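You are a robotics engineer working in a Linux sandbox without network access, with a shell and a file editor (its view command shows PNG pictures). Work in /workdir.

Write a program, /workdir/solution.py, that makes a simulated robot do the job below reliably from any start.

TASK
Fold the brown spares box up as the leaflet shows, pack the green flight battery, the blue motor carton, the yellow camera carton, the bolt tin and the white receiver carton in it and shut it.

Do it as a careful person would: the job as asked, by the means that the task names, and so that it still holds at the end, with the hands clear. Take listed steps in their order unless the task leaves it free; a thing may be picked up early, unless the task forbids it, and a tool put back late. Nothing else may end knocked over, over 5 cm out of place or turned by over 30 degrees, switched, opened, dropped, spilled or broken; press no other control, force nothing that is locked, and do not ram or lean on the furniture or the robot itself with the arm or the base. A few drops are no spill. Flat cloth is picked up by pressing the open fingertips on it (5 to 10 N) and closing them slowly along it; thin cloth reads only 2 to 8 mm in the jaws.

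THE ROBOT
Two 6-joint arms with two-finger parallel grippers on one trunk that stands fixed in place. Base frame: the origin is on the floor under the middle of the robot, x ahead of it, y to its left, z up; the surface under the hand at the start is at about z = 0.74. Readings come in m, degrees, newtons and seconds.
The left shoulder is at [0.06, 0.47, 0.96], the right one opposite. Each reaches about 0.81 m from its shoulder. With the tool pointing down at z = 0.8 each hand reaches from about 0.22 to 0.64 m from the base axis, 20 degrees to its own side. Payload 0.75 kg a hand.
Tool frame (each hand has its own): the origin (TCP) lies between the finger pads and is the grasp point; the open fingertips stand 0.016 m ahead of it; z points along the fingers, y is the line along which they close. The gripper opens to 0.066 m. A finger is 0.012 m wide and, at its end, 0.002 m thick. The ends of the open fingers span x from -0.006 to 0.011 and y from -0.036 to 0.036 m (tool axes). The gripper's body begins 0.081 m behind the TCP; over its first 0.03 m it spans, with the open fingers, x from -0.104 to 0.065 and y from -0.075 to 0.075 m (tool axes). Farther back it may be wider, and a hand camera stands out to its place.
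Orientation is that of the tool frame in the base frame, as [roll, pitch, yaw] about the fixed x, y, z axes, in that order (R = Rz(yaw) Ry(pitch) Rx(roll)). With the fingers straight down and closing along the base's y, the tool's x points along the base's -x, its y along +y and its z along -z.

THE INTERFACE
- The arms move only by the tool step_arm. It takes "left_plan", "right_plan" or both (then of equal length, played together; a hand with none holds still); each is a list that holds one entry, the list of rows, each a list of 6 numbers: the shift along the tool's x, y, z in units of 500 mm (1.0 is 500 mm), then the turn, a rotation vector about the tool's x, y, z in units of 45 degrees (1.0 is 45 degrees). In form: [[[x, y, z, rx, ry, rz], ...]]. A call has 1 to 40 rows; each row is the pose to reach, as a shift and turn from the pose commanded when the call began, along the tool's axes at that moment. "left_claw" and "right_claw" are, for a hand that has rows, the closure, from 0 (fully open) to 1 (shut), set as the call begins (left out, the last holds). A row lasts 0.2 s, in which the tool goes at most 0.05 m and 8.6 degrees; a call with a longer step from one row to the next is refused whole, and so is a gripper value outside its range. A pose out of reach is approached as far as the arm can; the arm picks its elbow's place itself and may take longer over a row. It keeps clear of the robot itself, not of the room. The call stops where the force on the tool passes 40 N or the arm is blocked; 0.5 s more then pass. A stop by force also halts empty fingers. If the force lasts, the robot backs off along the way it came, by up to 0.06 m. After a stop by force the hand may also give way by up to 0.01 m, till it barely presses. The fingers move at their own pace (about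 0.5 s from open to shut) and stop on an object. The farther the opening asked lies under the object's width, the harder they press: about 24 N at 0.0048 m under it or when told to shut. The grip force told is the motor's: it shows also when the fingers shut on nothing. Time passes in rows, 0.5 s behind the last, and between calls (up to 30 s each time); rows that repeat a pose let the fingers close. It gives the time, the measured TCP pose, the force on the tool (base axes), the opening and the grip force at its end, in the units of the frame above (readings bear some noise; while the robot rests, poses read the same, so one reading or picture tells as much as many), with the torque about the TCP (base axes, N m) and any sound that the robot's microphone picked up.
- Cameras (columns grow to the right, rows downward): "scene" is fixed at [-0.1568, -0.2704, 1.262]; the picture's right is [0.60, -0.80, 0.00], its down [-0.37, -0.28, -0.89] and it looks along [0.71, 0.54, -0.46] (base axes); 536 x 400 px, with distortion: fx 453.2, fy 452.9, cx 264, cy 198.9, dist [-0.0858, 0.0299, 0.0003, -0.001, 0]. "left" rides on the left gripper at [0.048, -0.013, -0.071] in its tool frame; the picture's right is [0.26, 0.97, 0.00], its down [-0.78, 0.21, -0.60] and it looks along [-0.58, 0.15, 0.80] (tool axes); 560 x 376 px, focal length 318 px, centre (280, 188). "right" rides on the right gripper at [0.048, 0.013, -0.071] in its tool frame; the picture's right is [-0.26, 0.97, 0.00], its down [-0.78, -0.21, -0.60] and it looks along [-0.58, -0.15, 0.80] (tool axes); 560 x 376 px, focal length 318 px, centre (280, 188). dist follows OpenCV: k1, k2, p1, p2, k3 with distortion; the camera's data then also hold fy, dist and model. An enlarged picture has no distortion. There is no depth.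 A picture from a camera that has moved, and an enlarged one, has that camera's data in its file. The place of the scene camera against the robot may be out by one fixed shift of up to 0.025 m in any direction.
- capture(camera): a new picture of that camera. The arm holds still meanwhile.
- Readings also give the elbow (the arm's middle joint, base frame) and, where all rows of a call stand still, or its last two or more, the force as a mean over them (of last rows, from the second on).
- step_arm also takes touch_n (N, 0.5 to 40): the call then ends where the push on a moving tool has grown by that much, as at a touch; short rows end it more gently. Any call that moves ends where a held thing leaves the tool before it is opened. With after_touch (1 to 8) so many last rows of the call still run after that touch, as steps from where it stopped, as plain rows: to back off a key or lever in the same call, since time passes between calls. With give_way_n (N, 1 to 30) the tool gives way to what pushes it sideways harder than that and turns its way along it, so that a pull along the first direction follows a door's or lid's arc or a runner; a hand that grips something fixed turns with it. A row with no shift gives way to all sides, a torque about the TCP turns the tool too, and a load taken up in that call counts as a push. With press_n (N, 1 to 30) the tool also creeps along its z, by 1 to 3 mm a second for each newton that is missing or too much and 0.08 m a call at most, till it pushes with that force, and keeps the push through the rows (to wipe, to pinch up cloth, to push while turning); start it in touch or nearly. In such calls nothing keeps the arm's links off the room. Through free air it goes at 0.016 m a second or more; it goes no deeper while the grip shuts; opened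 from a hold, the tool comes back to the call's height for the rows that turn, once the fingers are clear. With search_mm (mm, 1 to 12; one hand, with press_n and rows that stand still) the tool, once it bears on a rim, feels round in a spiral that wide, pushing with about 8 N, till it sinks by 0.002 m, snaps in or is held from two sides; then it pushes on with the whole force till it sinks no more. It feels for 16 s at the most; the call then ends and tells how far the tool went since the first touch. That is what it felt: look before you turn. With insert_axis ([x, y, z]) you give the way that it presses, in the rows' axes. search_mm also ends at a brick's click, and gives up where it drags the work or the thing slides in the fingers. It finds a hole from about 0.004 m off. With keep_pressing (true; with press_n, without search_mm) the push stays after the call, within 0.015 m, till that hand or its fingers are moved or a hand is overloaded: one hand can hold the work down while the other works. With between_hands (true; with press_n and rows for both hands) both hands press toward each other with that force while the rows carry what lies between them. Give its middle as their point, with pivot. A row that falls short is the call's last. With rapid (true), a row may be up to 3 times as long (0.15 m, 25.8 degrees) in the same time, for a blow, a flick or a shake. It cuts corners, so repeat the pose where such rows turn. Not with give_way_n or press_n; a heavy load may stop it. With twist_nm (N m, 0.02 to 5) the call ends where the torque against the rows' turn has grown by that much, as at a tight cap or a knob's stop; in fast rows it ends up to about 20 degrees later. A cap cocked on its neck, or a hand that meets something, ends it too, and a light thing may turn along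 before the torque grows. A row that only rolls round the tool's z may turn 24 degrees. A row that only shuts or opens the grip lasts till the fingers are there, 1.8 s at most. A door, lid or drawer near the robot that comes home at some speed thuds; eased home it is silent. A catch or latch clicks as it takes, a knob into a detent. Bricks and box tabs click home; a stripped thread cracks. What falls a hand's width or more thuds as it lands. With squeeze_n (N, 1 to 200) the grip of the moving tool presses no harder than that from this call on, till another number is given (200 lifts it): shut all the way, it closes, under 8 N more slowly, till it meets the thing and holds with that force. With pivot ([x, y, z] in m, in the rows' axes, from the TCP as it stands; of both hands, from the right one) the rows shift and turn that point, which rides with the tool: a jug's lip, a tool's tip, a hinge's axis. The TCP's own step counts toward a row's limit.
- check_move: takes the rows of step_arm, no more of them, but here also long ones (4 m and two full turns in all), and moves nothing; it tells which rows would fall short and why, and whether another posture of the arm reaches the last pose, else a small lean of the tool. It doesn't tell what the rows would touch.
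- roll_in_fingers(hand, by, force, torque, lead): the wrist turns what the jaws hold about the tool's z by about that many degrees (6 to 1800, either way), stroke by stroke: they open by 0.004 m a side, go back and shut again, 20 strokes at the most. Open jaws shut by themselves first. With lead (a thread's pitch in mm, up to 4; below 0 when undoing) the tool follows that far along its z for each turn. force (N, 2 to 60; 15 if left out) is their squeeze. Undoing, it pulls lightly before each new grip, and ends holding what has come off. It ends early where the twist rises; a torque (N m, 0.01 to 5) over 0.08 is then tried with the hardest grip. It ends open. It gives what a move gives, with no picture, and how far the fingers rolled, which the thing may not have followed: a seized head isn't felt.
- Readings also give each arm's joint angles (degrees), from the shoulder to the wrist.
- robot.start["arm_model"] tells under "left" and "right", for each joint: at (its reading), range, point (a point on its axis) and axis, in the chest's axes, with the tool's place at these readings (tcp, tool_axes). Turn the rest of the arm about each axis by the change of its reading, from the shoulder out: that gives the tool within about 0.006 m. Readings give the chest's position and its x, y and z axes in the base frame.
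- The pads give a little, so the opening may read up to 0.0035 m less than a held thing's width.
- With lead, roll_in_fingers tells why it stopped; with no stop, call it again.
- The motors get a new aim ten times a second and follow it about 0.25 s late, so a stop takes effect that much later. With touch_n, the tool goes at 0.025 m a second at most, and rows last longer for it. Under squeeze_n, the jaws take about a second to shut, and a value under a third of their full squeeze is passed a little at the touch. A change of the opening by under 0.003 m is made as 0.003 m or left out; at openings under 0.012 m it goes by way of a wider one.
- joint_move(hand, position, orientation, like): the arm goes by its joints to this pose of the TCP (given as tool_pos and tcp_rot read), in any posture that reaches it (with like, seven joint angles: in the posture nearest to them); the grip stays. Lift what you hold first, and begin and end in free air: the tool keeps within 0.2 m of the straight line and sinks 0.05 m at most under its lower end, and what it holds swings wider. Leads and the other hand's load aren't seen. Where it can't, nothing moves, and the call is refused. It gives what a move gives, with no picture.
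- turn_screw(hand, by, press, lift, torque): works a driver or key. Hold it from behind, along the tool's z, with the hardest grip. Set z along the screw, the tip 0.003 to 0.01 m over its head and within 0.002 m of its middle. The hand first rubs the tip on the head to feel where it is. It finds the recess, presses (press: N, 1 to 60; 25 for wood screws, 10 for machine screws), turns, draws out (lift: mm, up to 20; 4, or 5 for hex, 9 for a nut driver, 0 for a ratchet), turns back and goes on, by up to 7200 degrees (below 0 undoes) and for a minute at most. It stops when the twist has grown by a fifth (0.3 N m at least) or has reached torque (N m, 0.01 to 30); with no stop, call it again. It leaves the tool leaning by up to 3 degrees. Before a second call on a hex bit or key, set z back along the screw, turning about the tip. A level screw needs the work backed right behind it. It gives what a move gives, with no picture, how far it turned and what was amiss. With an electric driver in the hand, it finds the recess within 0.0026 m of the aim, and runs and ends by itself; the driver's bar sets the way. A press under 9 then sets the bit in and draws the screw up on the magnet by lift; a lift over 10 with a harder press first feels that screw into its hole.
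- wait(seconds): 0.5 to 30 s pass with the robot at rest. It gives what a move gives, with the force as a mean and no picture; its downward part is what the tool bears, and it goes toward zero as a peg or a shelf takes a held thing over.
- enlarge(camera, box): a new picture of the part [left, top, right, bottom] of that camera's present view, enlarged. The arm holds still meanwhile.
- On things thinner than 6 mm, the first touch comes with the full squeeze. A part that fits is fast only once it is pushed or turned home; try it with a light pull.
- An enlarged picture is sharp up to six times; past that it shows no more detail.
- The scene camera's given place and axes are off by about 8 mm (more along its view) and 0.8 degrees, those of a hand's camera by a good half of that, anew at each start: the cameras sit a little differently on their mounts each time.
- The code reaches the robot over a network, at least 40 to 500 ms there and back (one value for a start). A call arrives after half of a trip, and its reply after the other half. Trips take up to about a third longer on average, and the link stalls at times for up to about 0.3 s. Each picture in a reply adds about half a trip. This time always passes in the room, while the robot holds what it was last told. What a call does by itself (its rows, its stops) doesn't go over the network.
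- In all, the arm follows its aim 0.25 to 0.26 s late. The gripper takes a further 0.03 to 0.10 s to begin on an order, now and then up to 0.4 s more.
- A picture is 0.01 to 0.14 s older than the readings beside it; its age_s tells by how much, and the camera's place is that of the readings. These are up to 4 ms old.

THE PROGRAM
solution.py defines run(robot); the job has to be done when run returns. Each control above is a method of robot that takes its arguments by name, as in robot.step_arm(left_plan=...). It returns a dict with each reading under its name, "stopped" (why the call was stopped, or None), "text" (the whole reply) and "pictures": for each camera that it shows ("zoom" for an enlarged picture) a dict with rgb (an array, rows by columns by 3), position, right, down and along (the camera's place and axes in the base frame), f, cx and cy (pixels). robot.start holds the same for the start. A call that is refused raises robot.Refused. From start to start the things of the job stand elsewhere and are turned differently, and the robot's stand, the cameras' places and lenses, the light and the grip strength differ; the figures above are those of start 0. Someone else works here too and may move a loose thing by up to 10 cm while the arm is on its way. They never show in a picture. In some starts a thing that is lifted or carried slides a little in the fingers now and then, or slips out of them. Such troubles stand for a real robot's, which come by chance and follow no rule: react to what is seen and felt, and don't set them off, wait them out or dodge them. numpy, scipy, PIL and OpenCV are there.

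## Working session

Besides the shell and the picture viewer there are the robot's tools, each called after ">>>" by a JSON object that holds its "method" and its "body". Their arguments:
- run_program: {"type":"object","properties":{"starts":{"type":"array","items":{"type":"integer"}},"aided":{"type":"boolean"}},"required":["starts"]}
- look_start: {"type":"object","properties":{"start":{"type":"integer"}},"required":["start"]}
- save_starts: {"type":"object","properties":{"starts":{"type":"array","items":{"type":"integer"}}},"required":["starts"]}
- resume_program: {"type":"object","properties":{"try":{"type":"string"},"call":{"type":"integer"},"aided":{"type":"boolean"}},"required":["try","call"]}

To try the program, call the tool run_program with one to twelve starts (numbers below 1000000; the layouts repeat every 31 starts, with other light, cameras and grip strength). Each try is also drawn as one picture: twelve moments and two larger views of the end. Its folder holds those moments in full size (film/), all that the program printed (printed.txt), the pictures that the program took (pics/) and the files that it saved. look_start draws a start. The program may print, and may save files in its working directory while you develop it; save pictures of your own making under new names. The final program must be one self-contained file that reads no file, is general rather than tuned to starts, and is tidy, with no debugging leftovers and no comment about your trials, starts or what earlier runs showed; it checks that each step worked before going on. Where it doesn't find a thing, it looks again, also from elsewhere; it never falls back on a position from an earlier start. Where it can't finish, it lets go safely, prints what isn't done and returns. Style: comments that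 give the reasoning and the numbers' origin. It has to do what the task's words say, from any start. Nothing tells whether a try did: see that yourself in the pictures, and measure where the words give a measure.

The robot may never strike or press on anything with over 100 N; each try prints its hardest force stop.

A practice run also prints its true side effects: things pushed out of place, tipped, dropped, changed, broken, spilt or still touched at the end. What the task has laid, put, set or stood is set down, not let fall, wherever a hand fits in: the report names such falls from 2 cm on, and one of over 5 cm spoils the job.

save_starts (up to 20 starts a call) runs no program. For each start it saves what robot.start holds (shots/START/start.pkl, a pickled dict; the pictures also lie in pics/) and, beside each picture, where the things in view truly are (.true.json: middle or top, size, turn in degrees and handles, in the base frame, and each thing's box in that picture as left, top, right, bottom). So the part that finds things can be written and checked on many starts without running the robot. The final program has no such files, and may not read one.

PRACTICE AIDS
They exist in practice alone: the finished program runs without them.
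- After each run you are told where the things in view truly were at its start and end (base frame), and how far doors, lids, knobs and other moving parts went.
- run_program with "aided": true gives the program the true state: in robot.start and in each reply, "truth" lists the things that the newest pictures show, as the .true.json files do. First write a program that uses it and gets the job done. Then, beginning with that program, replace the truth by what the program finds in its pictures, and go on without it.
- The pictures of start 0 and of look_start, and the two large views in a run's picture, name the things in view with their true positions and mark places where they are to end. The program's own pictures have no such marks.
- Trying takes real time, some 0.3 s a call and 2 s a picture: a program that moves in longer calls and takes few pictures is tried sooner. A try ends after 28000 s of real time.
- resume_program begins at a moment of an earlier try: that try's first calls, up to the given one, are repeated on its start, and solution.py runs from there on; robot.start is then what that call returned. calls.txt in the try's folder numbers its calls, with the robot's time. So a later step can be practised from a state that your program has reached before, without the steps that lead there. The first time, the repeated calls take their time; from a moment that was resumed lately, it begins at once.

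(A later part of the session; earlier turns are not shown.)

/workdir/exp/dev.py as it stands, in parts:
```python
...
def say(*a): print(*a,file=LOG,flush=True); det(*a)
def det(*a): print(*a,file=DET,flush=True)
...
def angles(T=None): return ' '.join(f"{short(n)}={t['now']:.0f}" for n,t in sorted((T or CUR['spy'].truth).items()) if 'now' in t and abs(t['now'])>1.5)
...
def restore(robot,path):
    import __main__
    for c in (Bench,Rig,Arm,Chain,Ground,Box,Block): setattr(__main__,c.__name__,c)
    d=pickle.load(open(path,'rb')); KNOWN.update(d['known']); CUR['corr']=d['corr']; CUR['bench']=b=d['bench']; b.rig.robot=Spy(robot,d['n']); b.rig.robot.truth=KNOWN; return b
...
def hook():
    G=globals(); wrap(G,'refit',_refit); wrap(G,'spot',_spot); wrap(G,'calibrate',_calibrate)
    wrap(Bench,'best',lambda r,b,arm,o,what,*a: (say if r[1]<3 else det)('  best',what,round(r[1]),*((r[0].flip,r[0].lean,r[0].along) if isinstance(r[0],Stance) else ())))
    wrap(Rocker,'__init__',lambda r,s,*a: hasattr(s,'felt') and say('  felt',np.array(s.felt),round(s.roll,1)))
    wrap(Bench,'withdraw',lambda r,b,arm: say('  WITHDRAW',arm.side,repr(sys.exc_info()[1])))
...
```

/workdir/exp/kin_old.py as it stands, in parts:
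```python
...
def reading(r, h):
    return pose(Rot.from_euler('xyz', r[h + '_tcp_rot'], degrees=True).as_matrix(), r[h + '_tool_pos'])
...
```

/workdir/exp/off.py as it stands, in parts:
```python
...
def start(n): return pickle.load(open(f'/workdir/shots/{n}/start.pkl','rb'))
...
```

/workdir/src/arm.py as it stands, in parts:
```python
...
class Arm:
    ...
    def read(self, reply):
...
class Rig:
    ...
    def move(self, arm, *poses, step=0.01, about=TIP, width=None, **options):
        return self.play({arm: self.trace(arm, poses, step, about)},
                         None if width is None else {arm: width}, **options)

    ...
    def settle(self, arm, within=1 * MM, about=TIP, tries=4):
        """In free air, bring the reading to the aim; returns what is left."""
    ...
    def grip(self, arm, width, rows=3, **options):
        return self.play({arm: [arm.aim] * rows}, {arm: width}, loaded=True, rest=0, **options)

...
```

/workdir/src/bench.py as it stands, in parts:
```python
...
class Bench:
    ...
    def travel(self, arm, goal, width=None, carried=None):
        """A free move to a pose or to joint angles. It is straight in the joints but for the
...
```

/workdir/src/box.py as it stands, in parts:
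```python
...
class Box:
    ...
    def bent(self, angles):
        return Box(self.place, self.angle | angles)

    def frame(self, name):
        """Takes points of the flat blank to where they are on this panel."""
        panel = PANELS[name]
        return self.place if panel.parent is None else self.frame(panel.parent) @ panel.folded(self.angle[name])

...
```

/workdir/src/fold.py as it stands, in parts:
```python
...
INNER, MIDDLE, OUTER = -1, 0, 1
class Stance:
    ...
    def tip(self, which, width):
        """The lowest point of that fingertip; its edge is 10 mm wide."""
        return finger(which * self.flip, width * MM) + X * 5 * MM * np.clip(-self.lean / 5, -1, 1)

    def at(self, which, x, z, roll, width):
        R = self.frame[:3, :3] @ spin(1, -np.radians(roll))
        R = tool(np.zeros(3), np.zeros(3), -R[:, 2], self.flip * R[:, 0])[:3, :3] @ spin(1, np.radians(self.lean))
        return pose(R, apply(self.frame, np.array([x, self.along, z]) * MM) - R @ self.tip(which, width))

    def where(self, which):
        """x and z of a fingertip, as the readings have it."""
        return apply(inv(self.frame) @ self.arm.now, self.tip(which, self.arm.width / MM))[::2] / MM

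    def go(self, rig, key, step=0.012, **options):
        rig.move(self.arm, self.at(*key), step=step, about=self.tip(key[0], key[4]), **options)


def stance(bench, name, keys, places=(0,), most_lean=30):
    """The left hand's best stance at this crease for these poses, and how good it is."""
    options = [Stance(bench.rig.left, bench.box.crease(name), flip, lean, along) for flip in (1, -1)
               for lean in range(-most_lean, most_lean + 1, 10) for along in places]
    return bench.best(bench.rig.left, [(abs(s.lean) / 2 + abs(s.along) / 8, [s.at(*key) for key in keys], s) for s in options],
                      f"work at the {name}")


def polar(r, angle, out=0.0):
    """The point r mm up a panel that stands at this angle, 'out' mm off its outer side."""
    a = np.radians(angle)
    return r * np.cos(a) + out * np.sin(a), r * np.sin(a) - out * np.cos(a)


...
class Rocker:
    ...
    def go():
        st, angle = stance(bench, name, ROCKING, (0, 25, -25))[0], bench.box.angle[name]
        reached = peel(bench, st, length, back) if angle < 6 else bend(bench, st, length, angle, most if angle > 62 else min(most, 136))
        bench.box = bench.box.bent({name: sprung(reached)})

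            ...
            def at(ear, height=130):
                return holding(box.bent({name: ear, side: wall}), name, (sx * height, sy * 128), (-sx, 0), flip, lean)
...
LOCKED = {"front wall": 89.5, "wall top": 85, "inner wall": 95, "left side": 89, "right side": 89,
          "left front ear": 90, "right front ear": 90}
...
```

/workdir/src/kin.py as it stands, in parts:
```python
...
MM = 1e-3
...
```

```bash
cd /workdir && for s in 24 26; do grep -E "move<go|STOP" runs/069_start$s/detail.txt | tail -7 | cut -c1-190; echo; done; grep -E "^ +(8[1-5]|11[2-6]) " runs/069_start24/detail.txt | cut -c1-190;  grep -E "^ +(21[1-5]|26[2-6]) " runs/069_start26/detail.txt | cut -c1-190; grep CK runs/069_start2[46]/log.txt | tr '\n' ' '
```

```text
    236 477s l move<go tips [  -2.3 -206.2    9.3] [  -1.1 -144.4    9.3] w=61.8 g=0 F=[-8.  2. -6.] | LFE=78 RFE=68 @402,242,2,-178
    312 615s l move<go tips [  -3.9 -166.5   37.3] [  -3.5 -129.    66.8] w=47.7 g=0 F=[ 2. -1.  4.] | FW=37 IW=73 LFE=78 RFE=68 WT=2 @402,242,2,-178
    313 618s l move<go tips [ -4.1 -99.1  38.1] [ -3.6 -60.7  67.8] w=48.5 g=2 F=[ 6. -6.  2.] | FW=82 IW=82 LFE=87 LS=75 RFE=100 RS=69 WT=2 @402,242,2,-178
    314 620s l move<go tips [ -5.4 -92.3  34.7] [ -4.9 -54.1  60.6] w=46.2 g=7 F=[ 5.  2. 15.] | FW=92 IW=82 LFE=102 LS=76 RFE=116 RS=73 @402,242,1,-178
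    315 622s l move<go tips [ -7.3 -92.8  38. ] [ -5.5 -51.5  58. ] w=45.9 g=6 F=[17. -4. 28.] | FW=94 IW=77 LFE=105 LS=78 RFE=121 RS=75 WT=9 @402,242,1,-178
   STOP 316 stopped in row 7 (left hand): the force on the tool passed its limit at 58 N (the readings
    316 624s l move<go tips [ -7.3 -98.2  44.8] [ -5.9 -45.4  60.5] w=55.1 g=0 F=[-2.  0.  2.] | FW=91 IW=83 LFE=94 LS=78 RFE=106 RS=77 WT=5 @407,243,1,-179

    254 488s l move<go tips [  -1.5 -204.1    9.5] [  -0.9 -142.2    9.4] w=61.9 g=0 F=[-8.  4. -6.] | LFE=76 RFE=77 @386,241,2,-174
   STOP 265 stopped in row 1 (left hand): the force on the tool passed its limit at 44 N (the readings
    322 605s l move<go tips [  -2.6 -163.8   37.1] [  -2.5 -126.1   66.6] w=47.9 g=0 F=[-2. -1.  4.] | FW=41 IW=71 LFE=76 RFE=77 @381,240,2,-173
    323 607s l move<go tips [ -3.4 -93.5  37.7] [ -3.6 -55.5  67.5] w=48.3 g=2 F=[ 7. -8.  8.] | FW=88 IW=80 LFE=102 LS=73 RFE=93 WT=2 @381,240,1,-173
    324 609s l move<go tips [ -4.2 -90.7  36.9] [ -3.9 -53.8  62.3] w=44.8 g=8 F=[11. -9. 27.] | FW=93 IW=77 LFE=110 LS=75 RFE=100 WT=7 @381,240,1,-173
   STOP 325 stopped in row 5 (left hand): the force on the tool passed its limit at 54 N (the readings
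    325 610s l move<go tips [ -3.3 -90.5  40.9] [ -2.8 -53.7  62.2] w=42.6 g=1 F=[-0. -0.  2.] | FW=92 IW=81 LFE=109 LS=77 RFE=100 WT=5 @384,240,2,-174

    81 184s l to<bend tips [135.2  -8.7  23.6] [82.6 -8.4  2.7] w=56.6 g=4 F=[13. -6. 20.] | RS=51 @416,200,1,170
    82 186s l to<bend tips [117.6  -9.1  36.9] [82. -9.  3.] w=49.2 g=5 F=[13. -5. 23.] | RS=80 @416,200,1,170
    83 187s l to<bend tips [116.6  -9.3  36.9] [81.9 -9.   2.7] w=48.8 g=7 F=[15. -8. 30.] | RS=82 @416,200,1,170
    84 188s l to<leave tips [121.2  -7.2  43.3] [83.5 -7.4  6.7] w=52.5 g=0 F=[11. -3.  2.] | RS=42 @418,199,2,169
    85 189s l move<withdraw tips [127.8  -7.2  50.4] [81.  -7.5  3.9] w=65.9 g=0 F=[ 1. -1. -3.] | RS=42 @419,199,1,169
    112 238s l to<bend tips [86.8 -1.4 23.4] [54.9 -1.2  2.5] w=38.1 g=0 F=[ 9. -5. 22.] | RS=120 @423,195,1,169
    113 239s l to<bend tips [80.7 -1.5 18.3] [56.4 -1.4  2.2] w=29.2 g=4 F=[14. -6. 24.] | RBE=-3 RFE=-3 RS=136 @423,195,1,169
    114 241s l to<bend tips [80.8 -0.9 14.3] [53.3 -0.5  5.4] w=28.9 g=7 F=[-1. -1. 28.] | RBE=-14 RFE=-14 RS=143 @423,195,1,169
    115 242s l to<leave tips [96.2 -0.3 17.1] [52.8  0.3  3.2] w=45.5 g=1 F=[ 4. -1.  0.] | RS=105 @428,194,2,169
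    116 243s l move<withdraw tips [116.6  -0.4  21.2] [60.2 -0.5  2.9] w=59.2 g=0 F=[-3.  2. -4.] | RS=78 @441,189,1,168
    211 399s l to<bend tips [-87.2  -0.8  24.4] [-55.7  -0.7   3.9] w=37.6 g=0 F=[-2.  1. 17.] | LS=116 RBE=-5 RS=82 @404,240,1,-176
    212 401s l to<bend tips [-79.3  -0.7  18.3] [-57.   -0.8   3.9] w=26.6 g=4 F=[-7.  3. 17.] | LBE=-4 LFE=-4 LS=137 RBE=-5 RS=82 @404,240,1,-176
    213 403s l to<bend tips [-80.8  -0.1  15.5] [-57.3  -0.3   7.9] w=24.7 g=5 F=[ 4. -7. 22.] | LBE=-8 LFE=-8 LS=140 RBE=-5 RS=82 @404,240,1,-176
    214 404s l to<leave tips [-94.7  -0.4  17.4] [-52.7  -0.7   3.9] w=44.1 g=0 F=[-1. -0.  0.] | LS=104 RBE=-5 RS=82 @402,240,1,-176
    215 405s l move<withdraw tips [-114.6   -0.    21.4] [-58.8  -1.2   3.9] w=58.5 g=0 F=[-8.  5. -6.] | LS=78 RBE=-5 RS=82 @388,238,2,-175
    262 497s l to<peel tips [  -0.9 -196.7    4.1] [  -0.6 -143.1    3. ] w=53.6 g=10 F=[  9. -10.  23.] | IW=3 LFE=76 RFE=77 WT=2 @386,241,1,-174
    263 499s l to<peel tips [  -1.  -192.1   21.7] [  -0.7 -142.4    3.7] w=52.8 g=9 F=[  9. -12.  24.] | IW=12 LFE=76 RFE=77 WT=12 @386,241,1,-174
    264 502s l to<peel tips [  -1.  -179.3   37.8] [  -0.7 -141.8    3.4] w=50.9 g=7 F=[  8. -14.  26.] | IW=38 LFE=76 RFE=77 WT=10 @386,241,1,-174
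    265 503s l to<leave tips [  -1.9 -186.7   46.3] [  -0.4 -141.3    3.1] w=62.7 g=0 F=[1. 1. 8.] | IW=14 LFE=76 RFE=77 @386,241,2,-174
    266 504s r play<to tips [  3.4 311.1   4.3] [-37.4 362.6   3.8] w=65.7 g=0 F=[-6. -5. 16.] | IW=14 LFE=76 RFE=77 WT=-2 @386,242,2,-174
runs/069_start24/log.txt:CK cal 53 139s runs/069_start24/log.txt:CK s1 120 249s runs/069_start24/log.txt:CK sl 136 285s runs/069_start24/log.txt:CK s2 201 398s runs/069_start24/log.txt:CK e 228 463s runs/069_start24/log.txt:CK i 300 584s runs/069_start24/log.txt:CK u 310 609s runs/069_start26/log.txt:CK cal 42 113s runs/069_start26/log.txt:CK s1 139 266s runs/069_start26/log.txt:CK sl 155 301s runs/069_start26/log.txt:CK s2 219 411s runs/069_start26/log.txt:CK e 246 474s runs/069_start26/log.txt:CK i 310 575s runs/069_start26/log.txt:CK u 320 599s 
```

```bash
cd /workdir && for r in 050 051 052 053; do echo $r; head -14 runs/${r}_start6/log.txt | cut -c1-200; done | head -60
```

```text
050
[263 442s]    x 30 w=48.0 F=[12.  5. -5.] tip=[  -1.  -103.5   53.3]: FW=58 IW=10 LFE=80 RFE=81 WT=78 box 426,350,2 172.0
[264 444s]    x -2 w=48.4 F=[11.  8. -3.] tip=[ -1.7 -76.6  54.5]: FW=86 IW=10 LFE=101 LS=78 RFE=100 RS=78 WT=62 box 426,350,1 172.0
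[265 446s]    z 28 w=39.0 F=[6. 4. 3.] tip=[ -2.9 -75.3  46.4]: FW=92 IW=14 LFE=110 LS=84 RFE=110 RS=84 WT=67 box 426,350,1 172.0
[266 448s]    z 20 w=34.7 F=[ 1.  4. 16.] tip=[ -3.7 -76.4  41.9]: FW=91 IW=18 LFE=109 LS=90 RFE=109 RS=90 WT=79 box 426,350,1 172.0
[268 450s]    z 18 w=22.2 F=[7. 4. 7.] tip=[ -5.7 -82.1  31.3]: FW=90 IW=45 LFE=91 LS=90 RFE=91 RS=90 WT=98 box 426,350,1 172.0
[269 452s]    z 18 w=18.3 F=[10. -3.  3.] tip=[ -5.9 -83.7  28.1]: FW=90 IW=59 LFE=90 LS=90 RFE=90 RS=90 WT=98 box 426,350,1 172.0
[271 454s]    squeezed w=17.5 F=[ 3. -1. -0.] tip=[ -6.  -83.9  28.2]: FW=90 IW=60 LFE=90 LS=90 RFE=90 RS=90 WT=98 box 426,350,1 172.0
[273 455s]    open w=30.0 F=[-1. -1.  2.] tip=[ -5.6 -84.   28.6]: FW=90 IW=50 LFE=90 LS=90 RFE=90 RS=90 WT=97 box 426,350,1 172.0
[275 457s] rolled: FW=50 IW=31 LFE=82 RFE=81 WT=68 box 426,350,2 172.0
CHECKPOINT f 275
051
[263 442s]    x 30 w=48.0 F=[10.  5. -5.] tip=[  -0.6 -103.9   53.2]: FW=59 IW=10 LFE=81 RFE=81 WT=78 box 426,350,2 172.0
[264 444s]    x -2 w=48.4 F=[10.  8. -2.] tip=[ -1.8 -76.5  54.3]: FW=86 IW=10 LFE=101 LS=78 RFE=101 RS=78 WT=61 box 426,350,1 172.0
[265 446s]    z 28 w=39.4 F=[7. 3. 2.] tip=[ -3.1 -75.1  46.3]: FW=92 IW=14 LFE=111 LS=84 RFE=111 RS=84 WT=68 box 426,350,1 172.0
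[266 448s]    z 20 w=34.7 F=[ 0.  4. 15.] tip=[ -3.3 -76.7  42. ]: FW=91 IW=18 LFE=108 LS=90 RFE=108 RS=90 WT=79 box 426,350,1 172.0
[267 451s]    z 14 w=30.4 F=[-7.  4. 34.] tip=[ -4.3 -77.3  42.6]: FW=91 IW=27 LFE=105 LS=92 RFE=105 RS=92 WT=81 box 429,349,1 172.0
   STOP 268 row 4 (left hand): the force on the tool passed its limit a
052
[263 442s]    x 30 w=48.0 F=[ 6.  3. -4.] tip=[  -0.6 -104.    53.4]: FW=58 IW=10 LFE=80 RFE=81 WT=78 box 426,350,2 172.0
[264 444s]    x -2 w=48.8 F=[ 8.  8. -3.] tip=[ -2.1 -76.1  54.4]: FW=86 IW=10 LFE=101 LS=78 RFE=101 RS=78 WT=61 box 426,350,1 172.0
[265 446s]    z 28 w=39.0 F=[6. 2. 1.] tip=[ -3.2 -75.2  46.4]: FW=92 IW=13 LFE=111 LS=84 RFE=111 RS=84 WT=68 box 426,350,1 172.0
[266 448s]    z 20 w=30.4 F=[4. 4. 4.] tip=[ -4.2 -79.4  37.2]: FW=89 IW=16 LFE=91 LS=90 RFE=92 RS=90 WT=96 box 426,350,1 172.0
[267 450s]    z 19 w=22.2 F=[8. 3. 7.] tip=[ -5.3 -81.6  31. ]: FW=90 IW=45 LFE=90 LS=90 RFE=90 RS=90 WT=98 box 426,350,1 172.0
[268 452s]    z 22 w=21.1 F=[13.  1.  0.] tip=[ -5.5 -81.9  29.1]: FW=90 IW=52 LFE=90 LS=90 RFE=90 RS=90 WT=98 box 426,350,1 172.0
[269 454s]    z 24 w=29.6 F=[10. -0.  0.] tip=[ -3.7 -77.8  29. ]: FW=90 IW=41 LFE=90 LS=90 RFE=90 RS=90 WT=97 box 426,350,1 172.0
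[270 455s]    z 11 w=30.0 F=[2. 1. 9.] tip=[ -1.  -78.1  12.2]: FW=90 IW=55 LFE=90 LS=90 RFE=90 RS=90 WT=98 box 426,350,1 172.0
[272 457s]    z 13 w=22.2 F=[-0. -5. -7.] tip=[ -0.8 -81.5  15.3]: FW=89 IW=64 LFE=90 LS=90 RFE=90 RS=90 WT=96 box 426,350,3 172.0
[274 459s]    squeezed w=21.8 F=[-2. -5. -7.] tip=[ -1.1 -81.6  15.7]: FW=89 IW=64 LFE=90 LS=90 RFE=90 RS=90 WT=96 box 427,350,3 172.0
[275 460s]    open w=21.8 F=[-0. -4. -6.] tip=[ -1.4 -81.3  15.6]: FW=89 IW=65 LFE=90 LS=90 RFE=90 RS=90 WT=95 box 427,350,3 172.0
[277 461s]    open w=30.4 F=[-6. -4. -4.] tip=[ -1.5 -82.6  16.6]: FW=89 IW=59 LFE=90 LS=90 RFE=90 RS=90 WT=96 box 427,350,2 172.0
[279 464s] rolled: FW=51 IW=35 LFE=82 RFE=81 WT=68 box 427,350,1 172.0
CHECKPOINT f 279
053
[264 444s]    z 28 r -33 in [-31.4  56.7] out [ 1.2 35.2] g 2.6 w=39.0 F=[2. 4. 4.] tip=[ -2.7 -76.1  47.5]: FW=91 IW=13 LFE=109 LS=83 RFE=109 RS=83 WT=67 box 426,350,1 172.0
[265 446s]    z 20 r -24 in [-29.4  48.2] out [ 1.  34.3] g 6.0 w=33.5 F=[-0.  4. 16.] tip=[ -3.9 -77.   42.8]: FW=91 IW=18 LFE=109 LS=89 RFE=109 RS=89 WT=78 box 426,350,1 172.0
[266 449s]    z 19 r -10 in [-27.8  43.5] out [ 1.1 38.3] g 5.3 w=29.3 F=[-4.  2. 25.] tip=[ -5.1 -77.9  42.4]: FW=91 IW=24 LFE=98 LS=91 RFE=104 RS=92 WT=84 box 427,350,1 172.0
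[267 451s]    z 22 r 0 in [-26.4  41. ] out [ 1.3 41. ] g 5.7 w=27.7 F=[-8.  0. 20.] tip=[ -4.5 -78.7  42.5]: FW=91 IW=35 LFE=94 LS=91 RFE=100 RS=92 WT=82 box 427,350,1 172.0
[268 453s]    z 24 r 3 in [-28.3  36.8] out [ 1.6 38.5] g 0.4 w=30.0 F=[-0.  1.  8.] tip=[ -4.7 -77.9  39.2]: FW=90 IW=24 LFE=90 LS=90 RFE=90 RS=90 WT=98 box 427,350,1 172.0
[269 454s]    z 12 r 5 in [-27.2  10.6] out [ 2.  13.1] g 2.8 w=29.3 F=[ 2.  1. 10.] tip=[  0.6 -78.5  13.4]: FW=90 IW=55 LFE=90 LS=90 RFE=90 RS=90 WT=98 box 427,350,1 172.0
CHECKPOINT g 269
[270 456s]    z 12 r 5 in [-23.1  10.9] out [ 1.8 13.1] g 21.7 w=25.0 F=[ 0. -2.  6.] tip=[  0.8 -80.5  13.5]: FW=90 IW=61 LFE=90 LS=90 RFE=90 RS=90 WT=97 box 427,350,1 172.0
[271 458s]    z 11 r -4 in [-20.2  14.3] out [ 1.3 12.8] g 18.7 w=21.5 F=[-13.  -1.   8.] tip=[  0.5 -81.7  15. ]: FW=89 IW=64 LFE=90 LS=90 RFE=90 RS=90 WT=96 box 427,350,2 172.0
[272 460s]    z 10 r -12 in [-18.8  15.9] out [ 1.8 11.5] g 17.6 w=21.1 F=[-12.  -3.  10.] tip=[  0.4 -82.7  15.2]: FW=89 IW=64 LFE=90 LS=90 RFE=90 RS=90 WT=96 box 428,350,4 172.0 t1
[273 462s]    z 11 r 0 in [-19.1  15.7] out [ 1.6 15.5] g 22.0 w=20.7 F=[ 4. -2.  3.] tip=[  0.5 -82.4  17.1]: FW=89 IW=65 LFE=90 LS=90 RFE=90 RS=90 WT=95 box 428,350,1 172.0
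[274 463s]    z 10 r -10 in [-18.4  16.3] out [ 2.  12.7] g 20.8 w=20.7 F=[-14.  -5.  12.] tip=[  0.5 -82.9  16. ]: FW=89 IW=66 LFE=90 LS=90 RFE=90 RS=90 WT=95 box 428,350,3 172.0 t1
[275 466s]    z 11 r 2 in [-18.3  16.3] out [ 2.4 16.8] g 20.8 w=20.7 F=[ 6. -3.  6.] tip=[  0.5 -82.9  18. ]: FW=89 IW=66 LFE=90 LS=90 RFE=90 RS=90 WT=94 box 428,350,1 172.0
[277 467s]    open w=30.8 F=[ 6. -4.  0.] tip=[ -0.4 -83.7  17.8]: FW=89 IW=59 LFE=90 LS=90 RFE=90 RS=90 WT=96 box 428,350,1 172.0
```

```bash
cd /workdir && cat >> exp/dev.py <<'EOF'
def resume(robot,*paths):
    """the checkpoint among these whose arms stand where the robot's do"""
    import __main__,glob
    for c in (Bench,Rig,Arm,Chain,Ground,Box,Block): setattr(__main__,c.__name__,c)
    def far(p):
        d=pickle.load(open(p,'rb')); return sum(np.linalg.norm(a.reading[:3,3]-robot.start[a.side+'_tool_pos']) for a in d['bench'].rig.arms)
    p=min((f for q in paths for f in glob.glob('/workdir/runs/'+q)),key=far); say('resume',p[14:],round(far(p)*1000,1)); b=restore(robot,p); hook(); return b
EOF
cat > exp/e42.py <<'EOF'
from dev import *
def roll_over(bench):
    rig = bench.rig
    st = stance(bench, "front wall", [(OUTER, 70, 36, -42, 64), (OUTER, -2, 36, -45, 64), (OUTER, 2, 3, 0, 35)], most_lean=10)[0]
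    bench.travel(st.arm, st.at(OUTER, 85, 80, -42, 64), 64 * MM)
    st.go(rig, (OUTER, 70, 36, -42, 64), 0.015, rest=0)
    for x in (40,25,12,-1): st.go(rig, (OUTER, x, 36, -45, 64), 0.008)
    for x, z, roll, width, squeeze in ((-1,34,-38,54,7),(-1,32,-35,46,7),(-1, 28, -33, 38, 7), (-1, 20, -24, 31, 7), (-1, 19, -10, 21, 7), (-1, 22, 0, 20, 7),
                                       (0, 24, 3, 29, 200), (1, 12, 5, 29, 200), (1.5, 12, 2, 35, 200), (1.5, 3.5, 2, 35, 200)):
        st.go(rig, (OUTER, x, z, roll, width), 0.004, width=width * MM, squeeze_n=squeeze, loaded=True)
    rig.text = ""
    for roll in (2, 0, -6, 2, -6, 2):
        st.go(rig, (OUTER, 1.5, 3, roll, max(st.arm.width / MM - 8, 9)), 0.004, width=0, loaded=True)
        if st.arm.width < 10 * MM and roll > 0:
            break
    rig.grip(st.arm, 30 * MM, rows=2)
    st.go(rig, (MIDDLE, -3, 90, 0, 30), 0.015)
    bench.box = bench.box.bent(LOCKED)
@guarded
def run(robot):
    bench=resume(robot,'069_*/ck_u.pkl')
    roll_over(bench)
EOF
./b exp/e42.py; cat > dt <<'EOF'
#!/bin/bash
# dt run start [pattern]
grep -E "${3:-.}" /workdir/runs/$1_start$2/detail.txt | sed 's/  */ /g; s/\[ /[/g; s/ \]/]/g; s/move<//; s/tips //; s/stopped in //; s/the force on the tool passed its limit at//; s/(the readings.*//' | cut -c1-${W:-170}
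EOF
chmod +x dt
```

```text
(no output)
```

>>> {"method": "resume_program", "body": {"try": "069_start26", "call": 320, "aided": true}}

```text
start 26: the program ran to its end; ended at 638 s after 24 calls; force stops 2, the hardest at 44 N; side effects: spares box roll is still touched; spares box lid is still touched; picture: runs/070_start26/film.png
truly, at the start (base frame, m): brown spares box middle [0.469, 0.143, 0.741], turned 178.0 degrees; green flight battery middle [0.482, -0.302, 0.76], turned -91.0 degrees; brown spares box inside top [0.469, 0.141, 0.743], turned 178.0 degrees; blue motor carton middle [0.353, -0.281, 0.759], turned -90.0 degrees; yellow camera carton middle [0.415, -0.336, 0.759], turned -99.0 degrees; bolt tin middle [0.541, -0.352, 0.756], turned -94.0 degrees; white receiver carton middle [0.589, -0.291, 0.756], turned -100.0 degrees; picking board middle [0.467, -0.313, 0.743], turned -94.0 degrees; brown spares box right back ear middle [0.344, 0.03, 0.741], turned to 0.0 degrees (shut 90.0, open 0.0); purple antenna middle [0.539, -0.46, 0.773], turned -90.0 degrees; video goggles middle [0.414, -0.49, 0.766], turned -90.0 degrees; brown spares box lid flap middle [0.458, -0.194, 0.741], turned to 0.0 degrees (shut 90.0, open 0.0); brown spares box right lid wing middle [0.35, -0.086, 0.741], turned to 0.0 degrees (shut 90.0, open 0.0); brown spares box back wall middle [0.465, 0.025, 0.741], turned to -0.0 degrees (shut 90.0, open 0.0); brown spares box right side middle [0.347, 0.147, 0.741], turned to 0.0 degrees (shut 90.0, open 0.0); brown spares box lid middle [0.462, -0.086, 0.741], turned to 0.0 degrees (shut 90.0, open 0.0)
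truly, at the end (base frame, m): brown spares box middle [0.38, 0.237, 0.776], turned -173.0 degrees; green flight battery middle [0.482, -0.302, 0.76], turned -91.0 degrees; brown spares box inside top [0.381, 0.235, 0.777], turned -173.0 degrees; blue motor carton middle [0.353, -0.281, 0.759], turned -90.0 degrees; yellow camera carton middle [0.415, -0.336, 0.759], turned -99.0 degrees; bolt tin middle [0.541, -0.352, 0.756], turned -94.0 degrees; white receiver carton middle [0.589, -0.291, 0.756], turned -100.0 degrees; brown spares box wall top middle [0.368, 0.344, 0.847], turned to 0.1 degrees (shut 90.0, open 0.0); brown spares box inner wall middle [0.37, 0.329, 0.869], turned to 61.1 degrees (shut 90.0, open 0.0); brown spares box lid flap middle [0.42, -0.094, 0.741], turned to 2.1 degrees (shut 90.0, open 0.0); brown spares box front wall middle [0.369, 0.335, 0.82], turned to 57.9 degrees (shut 90.0, open 0.0); brown spares box left front ear middle [0.445, 0.33, 0.827], turned to 78.7 degrees (shut 90.0, open 0.0); brown spares box right front ear middle [0.297, 0.312, 0.827], turned to 79.8 degrees (shut 90.0, open 0.0); brown spares box lid middle [0.407, 0.012, 0.744], turned to 8.0 degrees (shut 90.0, open 0.0); brown spares box left lid wing middle [0.519, 0.022, 0.744], turned to 0.2 degrees (shut 90.0, open 0.0); brown spares box left side middle [0.483, 0.244, 0.8], turned to 75.2 degrees (shut 90.0, open 0.0)
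truly, parts that move: brown spares box right back ear turns from 90 (shut) to 0 (open) degrees: 0 at the start, -19.5 to 0.5 on the way, -4.6 at the end; brown spares box lid flap turns from 90 (shut) to 0 (open) degrees: 0 at the start, 0 to 2.1 on the way, 2.1 at the end; brown spares box right lid wing turns from 90 (shut) to 0 (open) degrees: 0 at the start, 0 to 0.3 on the way, 0.3 at the end; brown spares box back wall turns from 90 (shut) to 0 (open) degrees: -0 at the start, -0.2 to 0.1 on the way, -0 at the end; brown spares box right side turns from 90 (shut) to 0 (open) degrees: 0 at the start, -0.1 to 145.8 on the way, 77.3 at the end; brown spares box lid turns from 90 (shut) to 0 (open) degrees: 0 at the start, 0 to 13.1 on the way, 8 at the end; brown spares box left lid wing turns from 90 (shut) to 0 (open) degrees: 0 at the start, 0 to 0.2 on the way, 0.2 at the end; brown spares box inner wall turns from 90 (shut) to 0 (open) degrees: -0 at the start, -0 to 133.9 on the way, 61.1 at the end
```

```bash
cd /workdir && ./dt 070 26
```

```text
resume 069_start26/ck_u.pkl 0.4
 best work at the front wall 11 1 0 0
 321 603s l swing<travel [-5.2 -179.4 81.8] [-4.7 -130.3 126.1] w=66.1 g=0 F=[-2. -1. 5.] | FW=38 IW=70 LFE=76 RFE=77 @381,240,2,-173
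 322 604s l go [-2.4 -164.6 36.4] [-2.4 -115.6 80.8] w=66.1 g=0 F=[-3. -1. 3.] | FW=38 IW=70 LFE=76 RFE=77 @381,240,2,-173
 323 606s l go [-3.3 -134.4 36.] [-3.2 -87.7 82.8] w=66.1 g=0 F=[4. -1. 5.] | FW=40 IW=70 LFE=76 LS=73 RFE=77 @381,240,2,-173
 324 607s l go [-2.4 -120.5 35.4] [-2.5 -73.6 82.] w=66.1 g=0 F=[-2. -3. -6.] | FW=50 IW=70 LFE=76 LS=73 RFE=77 @381,240,2,-173
 325 608s l go [-4.2 -108.5 37.3] [-3.9 -61.7 84.] w=66.1 g=0 F=[3. -6. -2.] | FW=64 IW=70 LFE=80 LS=73 RFE=82 @381,240,3,-173
 326 609s l go [-4. -96.6 37.2] [-3.9 -49.8 83.8] w=66.1 g=0 F=[5. -7. 6.] | FW=84 IW=70 LFE=87 LS=72 RFE=88 @381,240,1,-173
 327 611s l go [-4. -94.5 36.6] [-4.2 -47.2 74.2] w=60.4 g=6 F=[3. -4. 1.] | FW=86 IW=74 LFE=91 LS=73 RFE=88 @381,240,1,-173
 328 613s l go [-4.5 -95.8 35.8] [-4.1 -48.1 69.7] w=58.5 g=5 F=[5. -4. 3.] | FW=84 IW=80 LFE=89 LS=74 RFE=88 @381,240,1,-173
 329 614s l go [-6. -96.3 31.8] [-5.2 -47.4 65.3] w=59.3 g=8 F=[10. -2. 20.] | FW=83 IW=85 LFE=88 LS=75 RFE=87 @381,240,1,-173
 330 616s l go [-5.9 -97. 23.] [-5.6 -44.4 47.7] w=58.1 g=4 F=[5. 3. 11.] | FW=81 IW=88 LFE=87 LS=76 RFE=87 RS=76 WT=3 @381,240,2,-173
 331 618s l go [-6. -100.5 22.] [-5.6 -49.7 31.5] w=51.7 g=4 F=[5. 2. 7.] | FW=80 IW=90 LFE=87 LS=77 RFE=87 RS=77 WT=4 @381,240,3,-173
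 332 620s l go [-3.6 -102.1 23.2] [-3.4 -66.8 23.1] w=35.3 g=1 F=[6. -8. 3.] | FW=76 IW=70 LFE=86 LS=77 RFE=86 WT=2 @381,240,2,-173
 333 621s l go [-3.3 -95.3 24.6] [-3.4 -65.8 23.] w=29.6 g=1 F=[6. -8. 3.] | FW=84 IW=55 LFE=88 LS=77 RFE=88 RS=77 @381,240,2,-173
 334 622s l go [-3. -96.6 13.7] [-3. -67.1 11.] w=29.6 g=1 F=[6. -7. 4.] | FW=85 IW=55 LFE=88 LS=77 RFE=88 RS=77 @381,240,1,-173
 335 624s l go [-3.2 -95.7 14.2] [-2.9 -60.7 12.7] w=35.0 g=1 F=[-8. 4. -5.] | FW=83 IW=55 LFE=88 LS=77 RFE=88 RS=77 @381,240,2,-173
 336 625s l go [-2.1 -97.7 5.1] [-2. -62.8 3.7] w=35.0 g=0 F=[-0. -2. 8.] | FW=81 IW=61 LFE=87 LS=76 RFE=87 RS=77 @381,240,1,-173
 337 626s l go [-2.5 -94.5 4.5] [-2.1 -69.8 3.6] w=24.7 g=33 F=[-6. 4. -2.] | FW=83 IW=59 LFE=88 LS=76 RFE=88 RS=77 WT=-2 @381,240,2,-173
 338 627s l go [-2.2 -99.5 3.9] [-1.8 -75.2 3.7] w=24.3 g=32 F=[-9. 5. -6.] | FW=76 IW=61 LFE=86 LS=76 RFE=86 @381,240,2,-173
 339 629s l go [-2.2 -100.1 3.] [-1.8 -76.3 5.4] w=23.9 g=34 F=[-8. 3. -5.] | FW=70 IW=60 LFE=84 LS=76 RFE=84 @381,240,2,-173
 340 631s l go [-1.9 -101.5 5.] [-1.4 -78.3 4.1] w=23.2 g=33 F=[7. -7. 9.] | FW=77 IW=60 LFE=86 LS=76 RFE=86 @381,240,2,-173
 341 632s l go [-1.7 -101.1 4.4] [-1.3 -78.8 6.6] w=22.4 g=33 F=[-8. 3. -4.] | FW=70 IW=58 LFE=83 LS=76 RFE=84 @380,240,2,-173
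 342 634s l go [-2. -101.7 6.6] [-1.6 -80.1 5.7] w=21.7 g=33 F=[11. -11. 16.] | FW=77 IW=57 LFE=86 LS=76 RFE=86 @380,240,1,-173
 343 635s l grip<roll_over [-2.8 -104.9 4.7] [-2.7 -74.2 3.6] w=30.8 g=0 F=[9. -7. 8.] | FW=73 IW=66 LFE=84 LS=76 RFE=85 WT=2 @380,240,1,-173
 344 638s l go [-4. -107. 92.6] [-3.9 -79.3 92.5] w=27.7 g=1 F=[2. -2. -7.] | FW=58 IW=61 LFE=79 LS=75 L=8 LF=2 RFE=80 @380,237,36,-173
```

```bash
cd /workdir && ./lg 069 26 | tail -32 | head -24; ./dt 069 26 "^ +(22[6-9]|23[0-4]|31[1-8]) " 
python3 - <<'EOF'
import re
s=open('exp/e42.py').read()
s=s.replace("""    for x in (40,25,12,-1): st.go(rig, (OUTER, x, 36, -45, 64), 0.008)
    for x, z, roll, width, squeeze in ((-1,34,-38,54,7),(-1,32,-35,46,7),(-1, 28, -33, 38, 7),""","""    st.go(rig, (OUTER, 25, 38, -45, 64), 0.008,rest=0)
    st.go(rig, (OUTER, -1, 42, -45, 64), 0.008); rig.settle(st.arm,about=st.tip(OUTER,64))
    for x, z, roll, width, squeeze in ((-1,42,-45,44,7),(-1,36,-42,42,7),(-1,30,-38,40,7),(-1, 26, -33, 36, 7),""")
open('exp/e42.py','w').write(s)
EOF
./b exp/e42.py
```

```text
 204 385s fit 1.00 e 1,-0,-0.3 @410,239,183 LS 67/67
 STOP 214 row 1 (left hand):  40 N 
 WITHDRAW left Stopped('row 1 (left hand):  40 N 
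 219 411s fit 0.83 e -16,3,0.6 @408,235,185 LS 99/78
CK s2 219 411s
 226 422s fit 1.00 e 0,-0,0.6 @391,238,185 LS 78/77 LFE 0/-0
 235 445s fit 0.98 e 1,1,-0.5 @391,238,185 LS 78/78 LFE 76/77
 237 448s fit 0.94 e 0,1,-0.5 @393,238,185 RS 82/81 RFE -5/-4
 246 474s fit 1.02 e -1,2,-0.4 @394,238,185 RS 83/82 RFE 75/77
CK e 246 474s
 248 477s fit 1.07 e -0,2,-0.4 @393,238,185 IW 4/-0
 felt [ 1.9 2. -0.6] -2.8
 STOP 265 row 1 (left hand):  44 N 
 WITHDRAW left Stopped('row 1 (left hand):  44 N 
 271 511s fit 0.92 e 0,2,0.2 @386,237,187 IW 14/13
 282 530s fit 0.98 e 0,2,0.3 @386,237,187 IW 26/24
 293 549s fit 1.00 e 1,1,0.2 @386,238,187 IW 33/31
 310 575s fit 0.96 e 0,2,-0.1 @387,237,187 IW 64/62
CK i 310 575s
 320 599s fit 0.81 e -3,-1,-0.2 @390,241,187 FW 43/38 IW 66/70
CK u 320 599s
 STOP 325 row 5 (left hand):  54 N 
FAILED ~~~~~~~~^^^^^^^^^^^^^^^^^^^^^^^^^^^^^^^^^^^^^^^^^^^^^^^^^^^^^^^^^^^^^^^^^^^^^^^^^^^^^^^
 File "solution.py", line 399, in move
 226 422s fit 1.00 e 0,-0,0.6 @391,238,185 LS 78/77 LFE 0/-0
 227 426s l swing<travel [-120.6 -130.6 82.3] [-90.8 -130.3 86.] w=30.0 g=0 F=[11. -4. 0.] | LS=77 @385,239,2,-175
 228 428s l go [-115.3 -128.2 32.9] [-85.6 -127.8 36.6] w=30.0 g=0 F=[-2. -0. 3.] | LS=77 @385,240,2,-175
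 229 431s l grip<go [-99.9 -128.6 32.2] [-97.6 -128.6 32.5] w=2.3 g=12 F=[-1. -0. 6.] | LS=83 @385,240,2,-175
 230 440s l go [-63.2 -71.4 39.4] [-64.1 -69.2 39.3] w=2.3 g=12 F=[-11. 7. -5.] | LFE=112 LS=82 @385,240,3,-174
 231 441s l go [-60.6 -91.1 38.6] [-60.3 -88.8 38.7] w=2.3 g=11 F=[-8. 6. -5.] | LFE=85 LS=82 @386,240,2,-174
 232 442s l grip<go [-62.9 -102.6 39.5] [-60.7 -78.4 39.7] w=24.3 g=0 F=[-10. 5. -5.] | LFE=77 LS=78 @386,240,2,-174
 233 443s l go [-68.9 -100.3 89.6] [-66.7 -76.1 89.9] w=24.3 g=0 F=[1. -0. -6.] | LFE=77 LS=78 @386,240,2,-174
 311 578s l swing<travel [-0.8 -207.5 71.] [-0.6 -160.9 93.3] w=51.7 g=0 F=[-10. 1. -4.] | IW=62 LFE=76 RFE=76 @380,240,2,-173
 312 580s l raise_front [1.1 -186.1 21.7] [1.1 -139.4 43.8] w=51.7 g=0 F=[-3. -0. 4.] | IW=62 LFE=76 RFE=76 @380,240,2,-173
 313 582s l grip<raise_front [1.2 -163.6 31.8] [1.2 -161.9 32.6] w=1.9 g=33 F=[-0. -1. 5.] | IW=63 LFE=76 RFE=76 @380,240,2,-173
 314 586s l raise_front [1.3 -122.1 24.4] [1.3 -120.8 23.] w=1.9 g=33 F=[7. -6. 10.] | IW=134 LFE=76 LS=76 RFE=76 WT=5 @380,240,1,-173
 315 589s l raise_front [0.6 -157.6 35.7] [0.6 -155.7 36.2] w=1.9 g=34 F=[-3. 1. 3.] | IW=73 LFE=76 RFE=76 WT=2 @380,240,2,-173
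 316 594s l raise_front [0.1 -111.1 73.9] [0.1 -109.5 72.9] w=1.9 g=32 F=[-7. 8. -5.] | FW=46 IW=74 LFE=77 LS=73 RFE=77 WT=2 @381,240,2,-173
 317 595s l grip<raise_front [0.2 -120.5 80.1] [0.3 -100.3 67.3] w=23.9 g=0 F=[-7. 7. -4.] | FW=38 IW=71 LFE=76 LS=73 RFE=77 @381,240,2,-173
```

>>> {"method": "resume_program", "body": {"try": "069_start26", "call": 320, "aided": true}}

```text
start 26: the program ran to its end; ended at 621 s after 14 calls; force stops 0; side effects: spares box front is still touched; spares box inner is still touched; spares box lid is still touched; picture: runs/071_start26/film.png
truly, at the start (base frame, m): brown spares box middle [0.469, 0.143, 0.741], turned 178.0 degrees; green flight battery middle [0.482, -0.302, 0.76], turned -91.0 degrees; brown spares box inside top [0.469, 0.141, 0.743], turned 178.0 degrees; blue motor carton middle [0.353, -0.281, 0.759], turned -90.0 degrees; yellow camera carton middle [0.415, -0.336, 0.759], turned -99.0 degrees; bolt tin middle [0.541, -0.352, 0.756], turned -94.0 degrees; white receiver carton middle [0.589, -0.291, 0.756], turned -100.0 degrees; picking board middle [0.467, -0.313, 0.743], turned -94.0 degrees; brown spares box right back ear middle [0.344, 0.03, 0.741], turned to 0.0 degrees (shut 90.0, open 0.0); purple antenna middle [0.539, -0.46, 0.773], turned -90.0 degrees; video goggles middle [0.414, -0.49, 0.766], turned -90.0 degrees; brown spares box lid flap middle [0.458, -0.194, 0.741], turned to 0.0 degrees (shut 90.0, open 0.0); brown spares box right lid wing middle [0.35, -0.086, 0.741], turned to 0.0 degrees (shut 90.0, open 0.0); brown spares box back wall middle [0.465, 0.025, 0.741], turned to -0.0 degrees (shut 90.0, open 0.0); brown spares box right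 side middle [0.347, 0.147, 0.741], turned to 0.0 degrees (shut 90.0, open 0.0); brown spares box lid middle [0.462, -0.086, 0.741], turned to 0.0 degrees (shut 90.0, open 0.0)
truly, at the end (base frame, m): brown spares box middle [0.386, 0.234, 0.742], turned -174.0 degrees; green flight battery middle [0.482, -0.302, 0.76], turned -91.0 degrees; brown spares box inside top [0.386, 0.232, 0.744], turned -174.0 degrees; blue motor carton middle [0.353, -0.281, 0.759], turned -90.0 degrees; yellow camera carton middle [0.415, -0.336, 0.759], turned -99.0 degrees; bolt tin middle [0.541, -0.352, 0.756], turned -94.0 degrees; white receiver carton middle [0.589, -0.291, 0.756], turned -100.0 degrees; brown spares box front wall middle [0.375, 0.336, 0.766], turned to 64.9 degrees (shut 90.0, open 0.0); brown spares box inner wall middle [0.375, 0.33, 0.811], turned to 73.3 degrees (shut 90.0, open 0.0); brown spares box wall top middle [0.373, 0.348, 0.792], turned to 0.7 degrees (shut 90.0, open 0.0); brown spares box lid flap middle [0.423, -0.101, 0.742], turned to 1.2 degrees (shut 90.0, open 0.0); brown spares box left front ear middle [0.451, 0.334, 0.775], turned to 81.0 degrees (shut 90.0, open 0.0); brown spares box right front ear middle [0.302, 0.317, 0.774], turned to 81.9 degrees (shut 90.0, open 0.0); brown spares box lid middle [0.411, 0.006, 0.741], turned to 0.1 degrees (shut 90.0, open 0.0); brown spares box left side middle [0.489, 0.245, 0.767], turned to 74.0 degrees (shut 90.0, open 0.0); brown spares box left lid wing middle [0.523, 0.015, 0.742], turned to 0.2 degrees (shut 90.0, open 0.0)
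truly, parts that move: brown spares box right back ear turns from 90 (shut) to 0 (open) degrees: 0 at the start, 0 to 0 on the way, 0 at the end; brown spares box lid flap turns from 90 (shut) to 0 (open) degrees: 0 at the start, 0 to 1.3 on the way, 1.2 at the end; brown spares box right lid wing turns from 90 (shut) to 0 (open) degrees: 0 at the start, 0 to 0.3 on the way, 0.3 at the end; brown spares box back wall turns from 90 (shut) to 0 (open) degrees: -0 at the start, -0 to -0 on the way, -0 at the end; brown spares box right side turns from 90 (shut) to 0 (open) degrees: 0 at the start, 0 to 76.3 on the way, 76.3 at the end; brown spares box lid turns from 90 (shut) to 0 (open) degrees: 0 at the start, -0.1 to 0.1 on the way, 0.1 at the end; brown spares box inner wall turns from 90 (shut) to 0 (open) degrees: 70.1 at the start, 69.6 to 89 on the way, 73.3 at the end; brown spares box left lid wing turns from 90 (shut) to 0 (open) degrees: 0.2 at the start, 0.2 to 0.2 on the way, 0.2 at the end
```

```bash
cd /workdir && ./dt 071 26
```

```text
resume 069_start26/ck_u.pkl 0.7
 best work at the front wall 11 1 0 0
 321 603s l swing<travel [-4.8 -179.4 81.5] [-4.5 -130.2 125.7] w=66.1 g=0 F=[-1. 0. 5.] | FW=38 IW=70 LFE=76 RFE=77 @381,240,2,-173
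 322 604s l go [-2. -164.4 36.2] [-1.9 -115.2 80.4] w=66.1 g=0 F=[-2. -2. 3.] | FW=38 IW=70 LFE=76 RFE=77 @381,240,2,-173
 323 606s l go [-1.5 -135.9 38.5] [-2.9 -88.5 84.5] w=66.1 g=0 F=[12. -22. 16.] | FW=41 IW=70 LFE=76 LS=73 RFE=76 @385,236,2,-174
 324 608s l go [-1.2 -101.6 51.4] [-1.6 -55.7 98.] w=65.4 g=0 F=[2. -7. 5.] | FW=80 IW=70 LFE=86 LS=72 RFE=86 @387,234,1,-174
 325 609s l settle<roll_over [1. -100.9 41.2] [0.5 -54.1 87.9] w=66.1 g=0 F=[-4. -4. 6.] | FW=79 IW=70 LFE=86 LS=72 RFE=86 @387,234,1,-174
 326 610s l settle<roll_over [2.1 -100.8 41.1] [1.8 -54. 87.8] w=66.1 g=0 F=[-9. -2. -6.] | FW=78 IW=70 LFE=85 LS=72 RFE=86 @387,234,2,-174
 327 611s l settle<roll_over [2. -100.3 42.2] [1.6 -53.6 88.9] w=66.1 g=0 F=[-10. -2. -7.] | FW=79 IW=70 LFE=86 LS=72 RFE=86 @386,234,2,-174
 328 612s l settle<roll_over [1.6 -99.4 42.] [1.3 -52.7 88.7] w=66.1 g=0 F=[-2. -4. 1.] | FW=80 IW=70 LFE=86 LS=72 RFE=87 @385,234,2,-174
 329 613s l go [3.5 -103.2 38.1] [3.2 -62.7 78.8] w=57.4 g=5 F=[-4. -4. 9.] | FW=74 IW=80 LFE=84 LS=72 RFE=85 @385,234,1,-174
 330 615s l go [4.1 -102. 32.3] [3.1 -60.2 70.4] w=56.6 g=5 F=[4. -5. 9.] | FW=73 IW=88 LFE=86 LS=72 RFE=84 @385,234,1,-174
 331 616s l go [3.8 -99. 30.8] [3. -54.1 67.1] w=57.8 g=8 F=[4. -3. 10.] | FW=78 IW=89 LFE=94 LS=73 RFE=86 @385,234,1,-174
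 332 617s l go [3.3 -97. 30.7] [3.2 -49.4 63.5] w=57.8 g=8 F=[3. 0. 12.] | FW=82 IW=89 LFE=100 LS=74 RFE=92 RS=76 @385,234,1,-174
 STOP 333 row 6 (left hand): the held thing left the tool; the commanded pose is now the 
 333 620s l go [2.9 -101.2 23.8] [2.9 -60.3 42.1] w=44.8 g=3 F=[-0. -2. 1.] | FW=67 IW=71 LFE=82 LS=74 RFE=83 RS=76 @386,234,2,-174
 334 621s r play<move [-0.8 311.2 4.3] [-41.1 363.2 4.2] w=65.7 g=0 F=[-8. -3. 16.] | FW=65 IW=73 LFE=81 LS=74 RFE=82 @386,234,2,-174
FAILED ), step=step, about=self.tip(key[0], key[4]), **options)
 ~~~~~~~~^^^^^^^^^^^^^^^^^^^^^^^^^^^^^^^^^^^^^^^^^^^^^^^^^^^^^^^^^^^^^^^^^^^^^^^^^^^^^^^
 File "solution.py", line 399, in move
 return self.play({arm: self.trace(arm, poses, step, about)},
 ~~~~~~~~~^^^^^^^^^^^^^^^^^^^^^^^^^^^^^^^^^^^^^^^^^^^^
 None if width is None else {arm: width}, **options)
 ^^^^^^^^^^^^^^^^^^^^^^^^^^^^^^^^^^^^^^^^^^^^^^^^^^^
 File "solution.py", line 379, in play
 raise (Slipped if "left the tool" in stopped else Stopped)(stopped)
<run_path>.Slipped: row 6 (left hand): the held thing left the tool; the commanded pose is now the measured one
```

```bash
cd /workdir && cat > exp/e43.py <<'EOF'
from dev import *
def fold_over(bench, name, length, most, force=0):
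    rig, arm, angle = bench.rig, bench.rig.left, bench.box.angle[name]
    r, start = length - 11, max(angle, 78)
    def held(a, out=0): return (MIDDLE, *polar(r + out, a), a - 90, 3)
    def pushed(a): return (OUTER, *polar(r, a, 1.5), 45, 9)
    st = stance(bench, name, [held(start, 45), held(start), held(110), held(135), pushed(most)], (0, 25, -25))[0]
    wide = 24 + 2 * length * np.sin(np.radians(start - angle))
    bench.travel(arm, st.at(*held(start, 45)), wide * MM)
    st.go(rig, held(start), 0.015)
    rig.grip(arm, 0, rows=4, squeeze_n=200)
    rig.move(arm, *[st.at(*held(a)) for a in np.linspace(start, 135, 7)], step=0.014)
    for a,f in ((137,2),(141,8),(145,14),(149,19),(153,24),(157,28)):
        arm.press, arm.press_at, arm.drag = f, st.tip(OUTER, 9), -st.frame[:3, 0] * 0.3
        st.go(rig, pushed(a), 0.005, width=9*MM, loaded=True)
        det('       ',a,f,st.where(OUTER)-pushed(a)[1:3])
    arm.press=0
    st.go(rig, pushed(135), 0.005, loaded=True)
    st.go(rig, held(135), 0.005, width=0, loaded=True)
    rig.move(arm, *[st.at(*held(a)) for a in np.linspace(135, 88, 5)], step=0.014)
    rig.grip(arm, 24 * MM, rows=1)
    st.go(rig, held(88, 45), 0.02)
    say(angles())
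@guarded
def run(robot):
    bench=resume(robot,'069_*/ck_sl.pkl')
    fold_over(bench,'right side',51.5,155)
EOF
./b exp/e43.py
```

```text
(no output)
```

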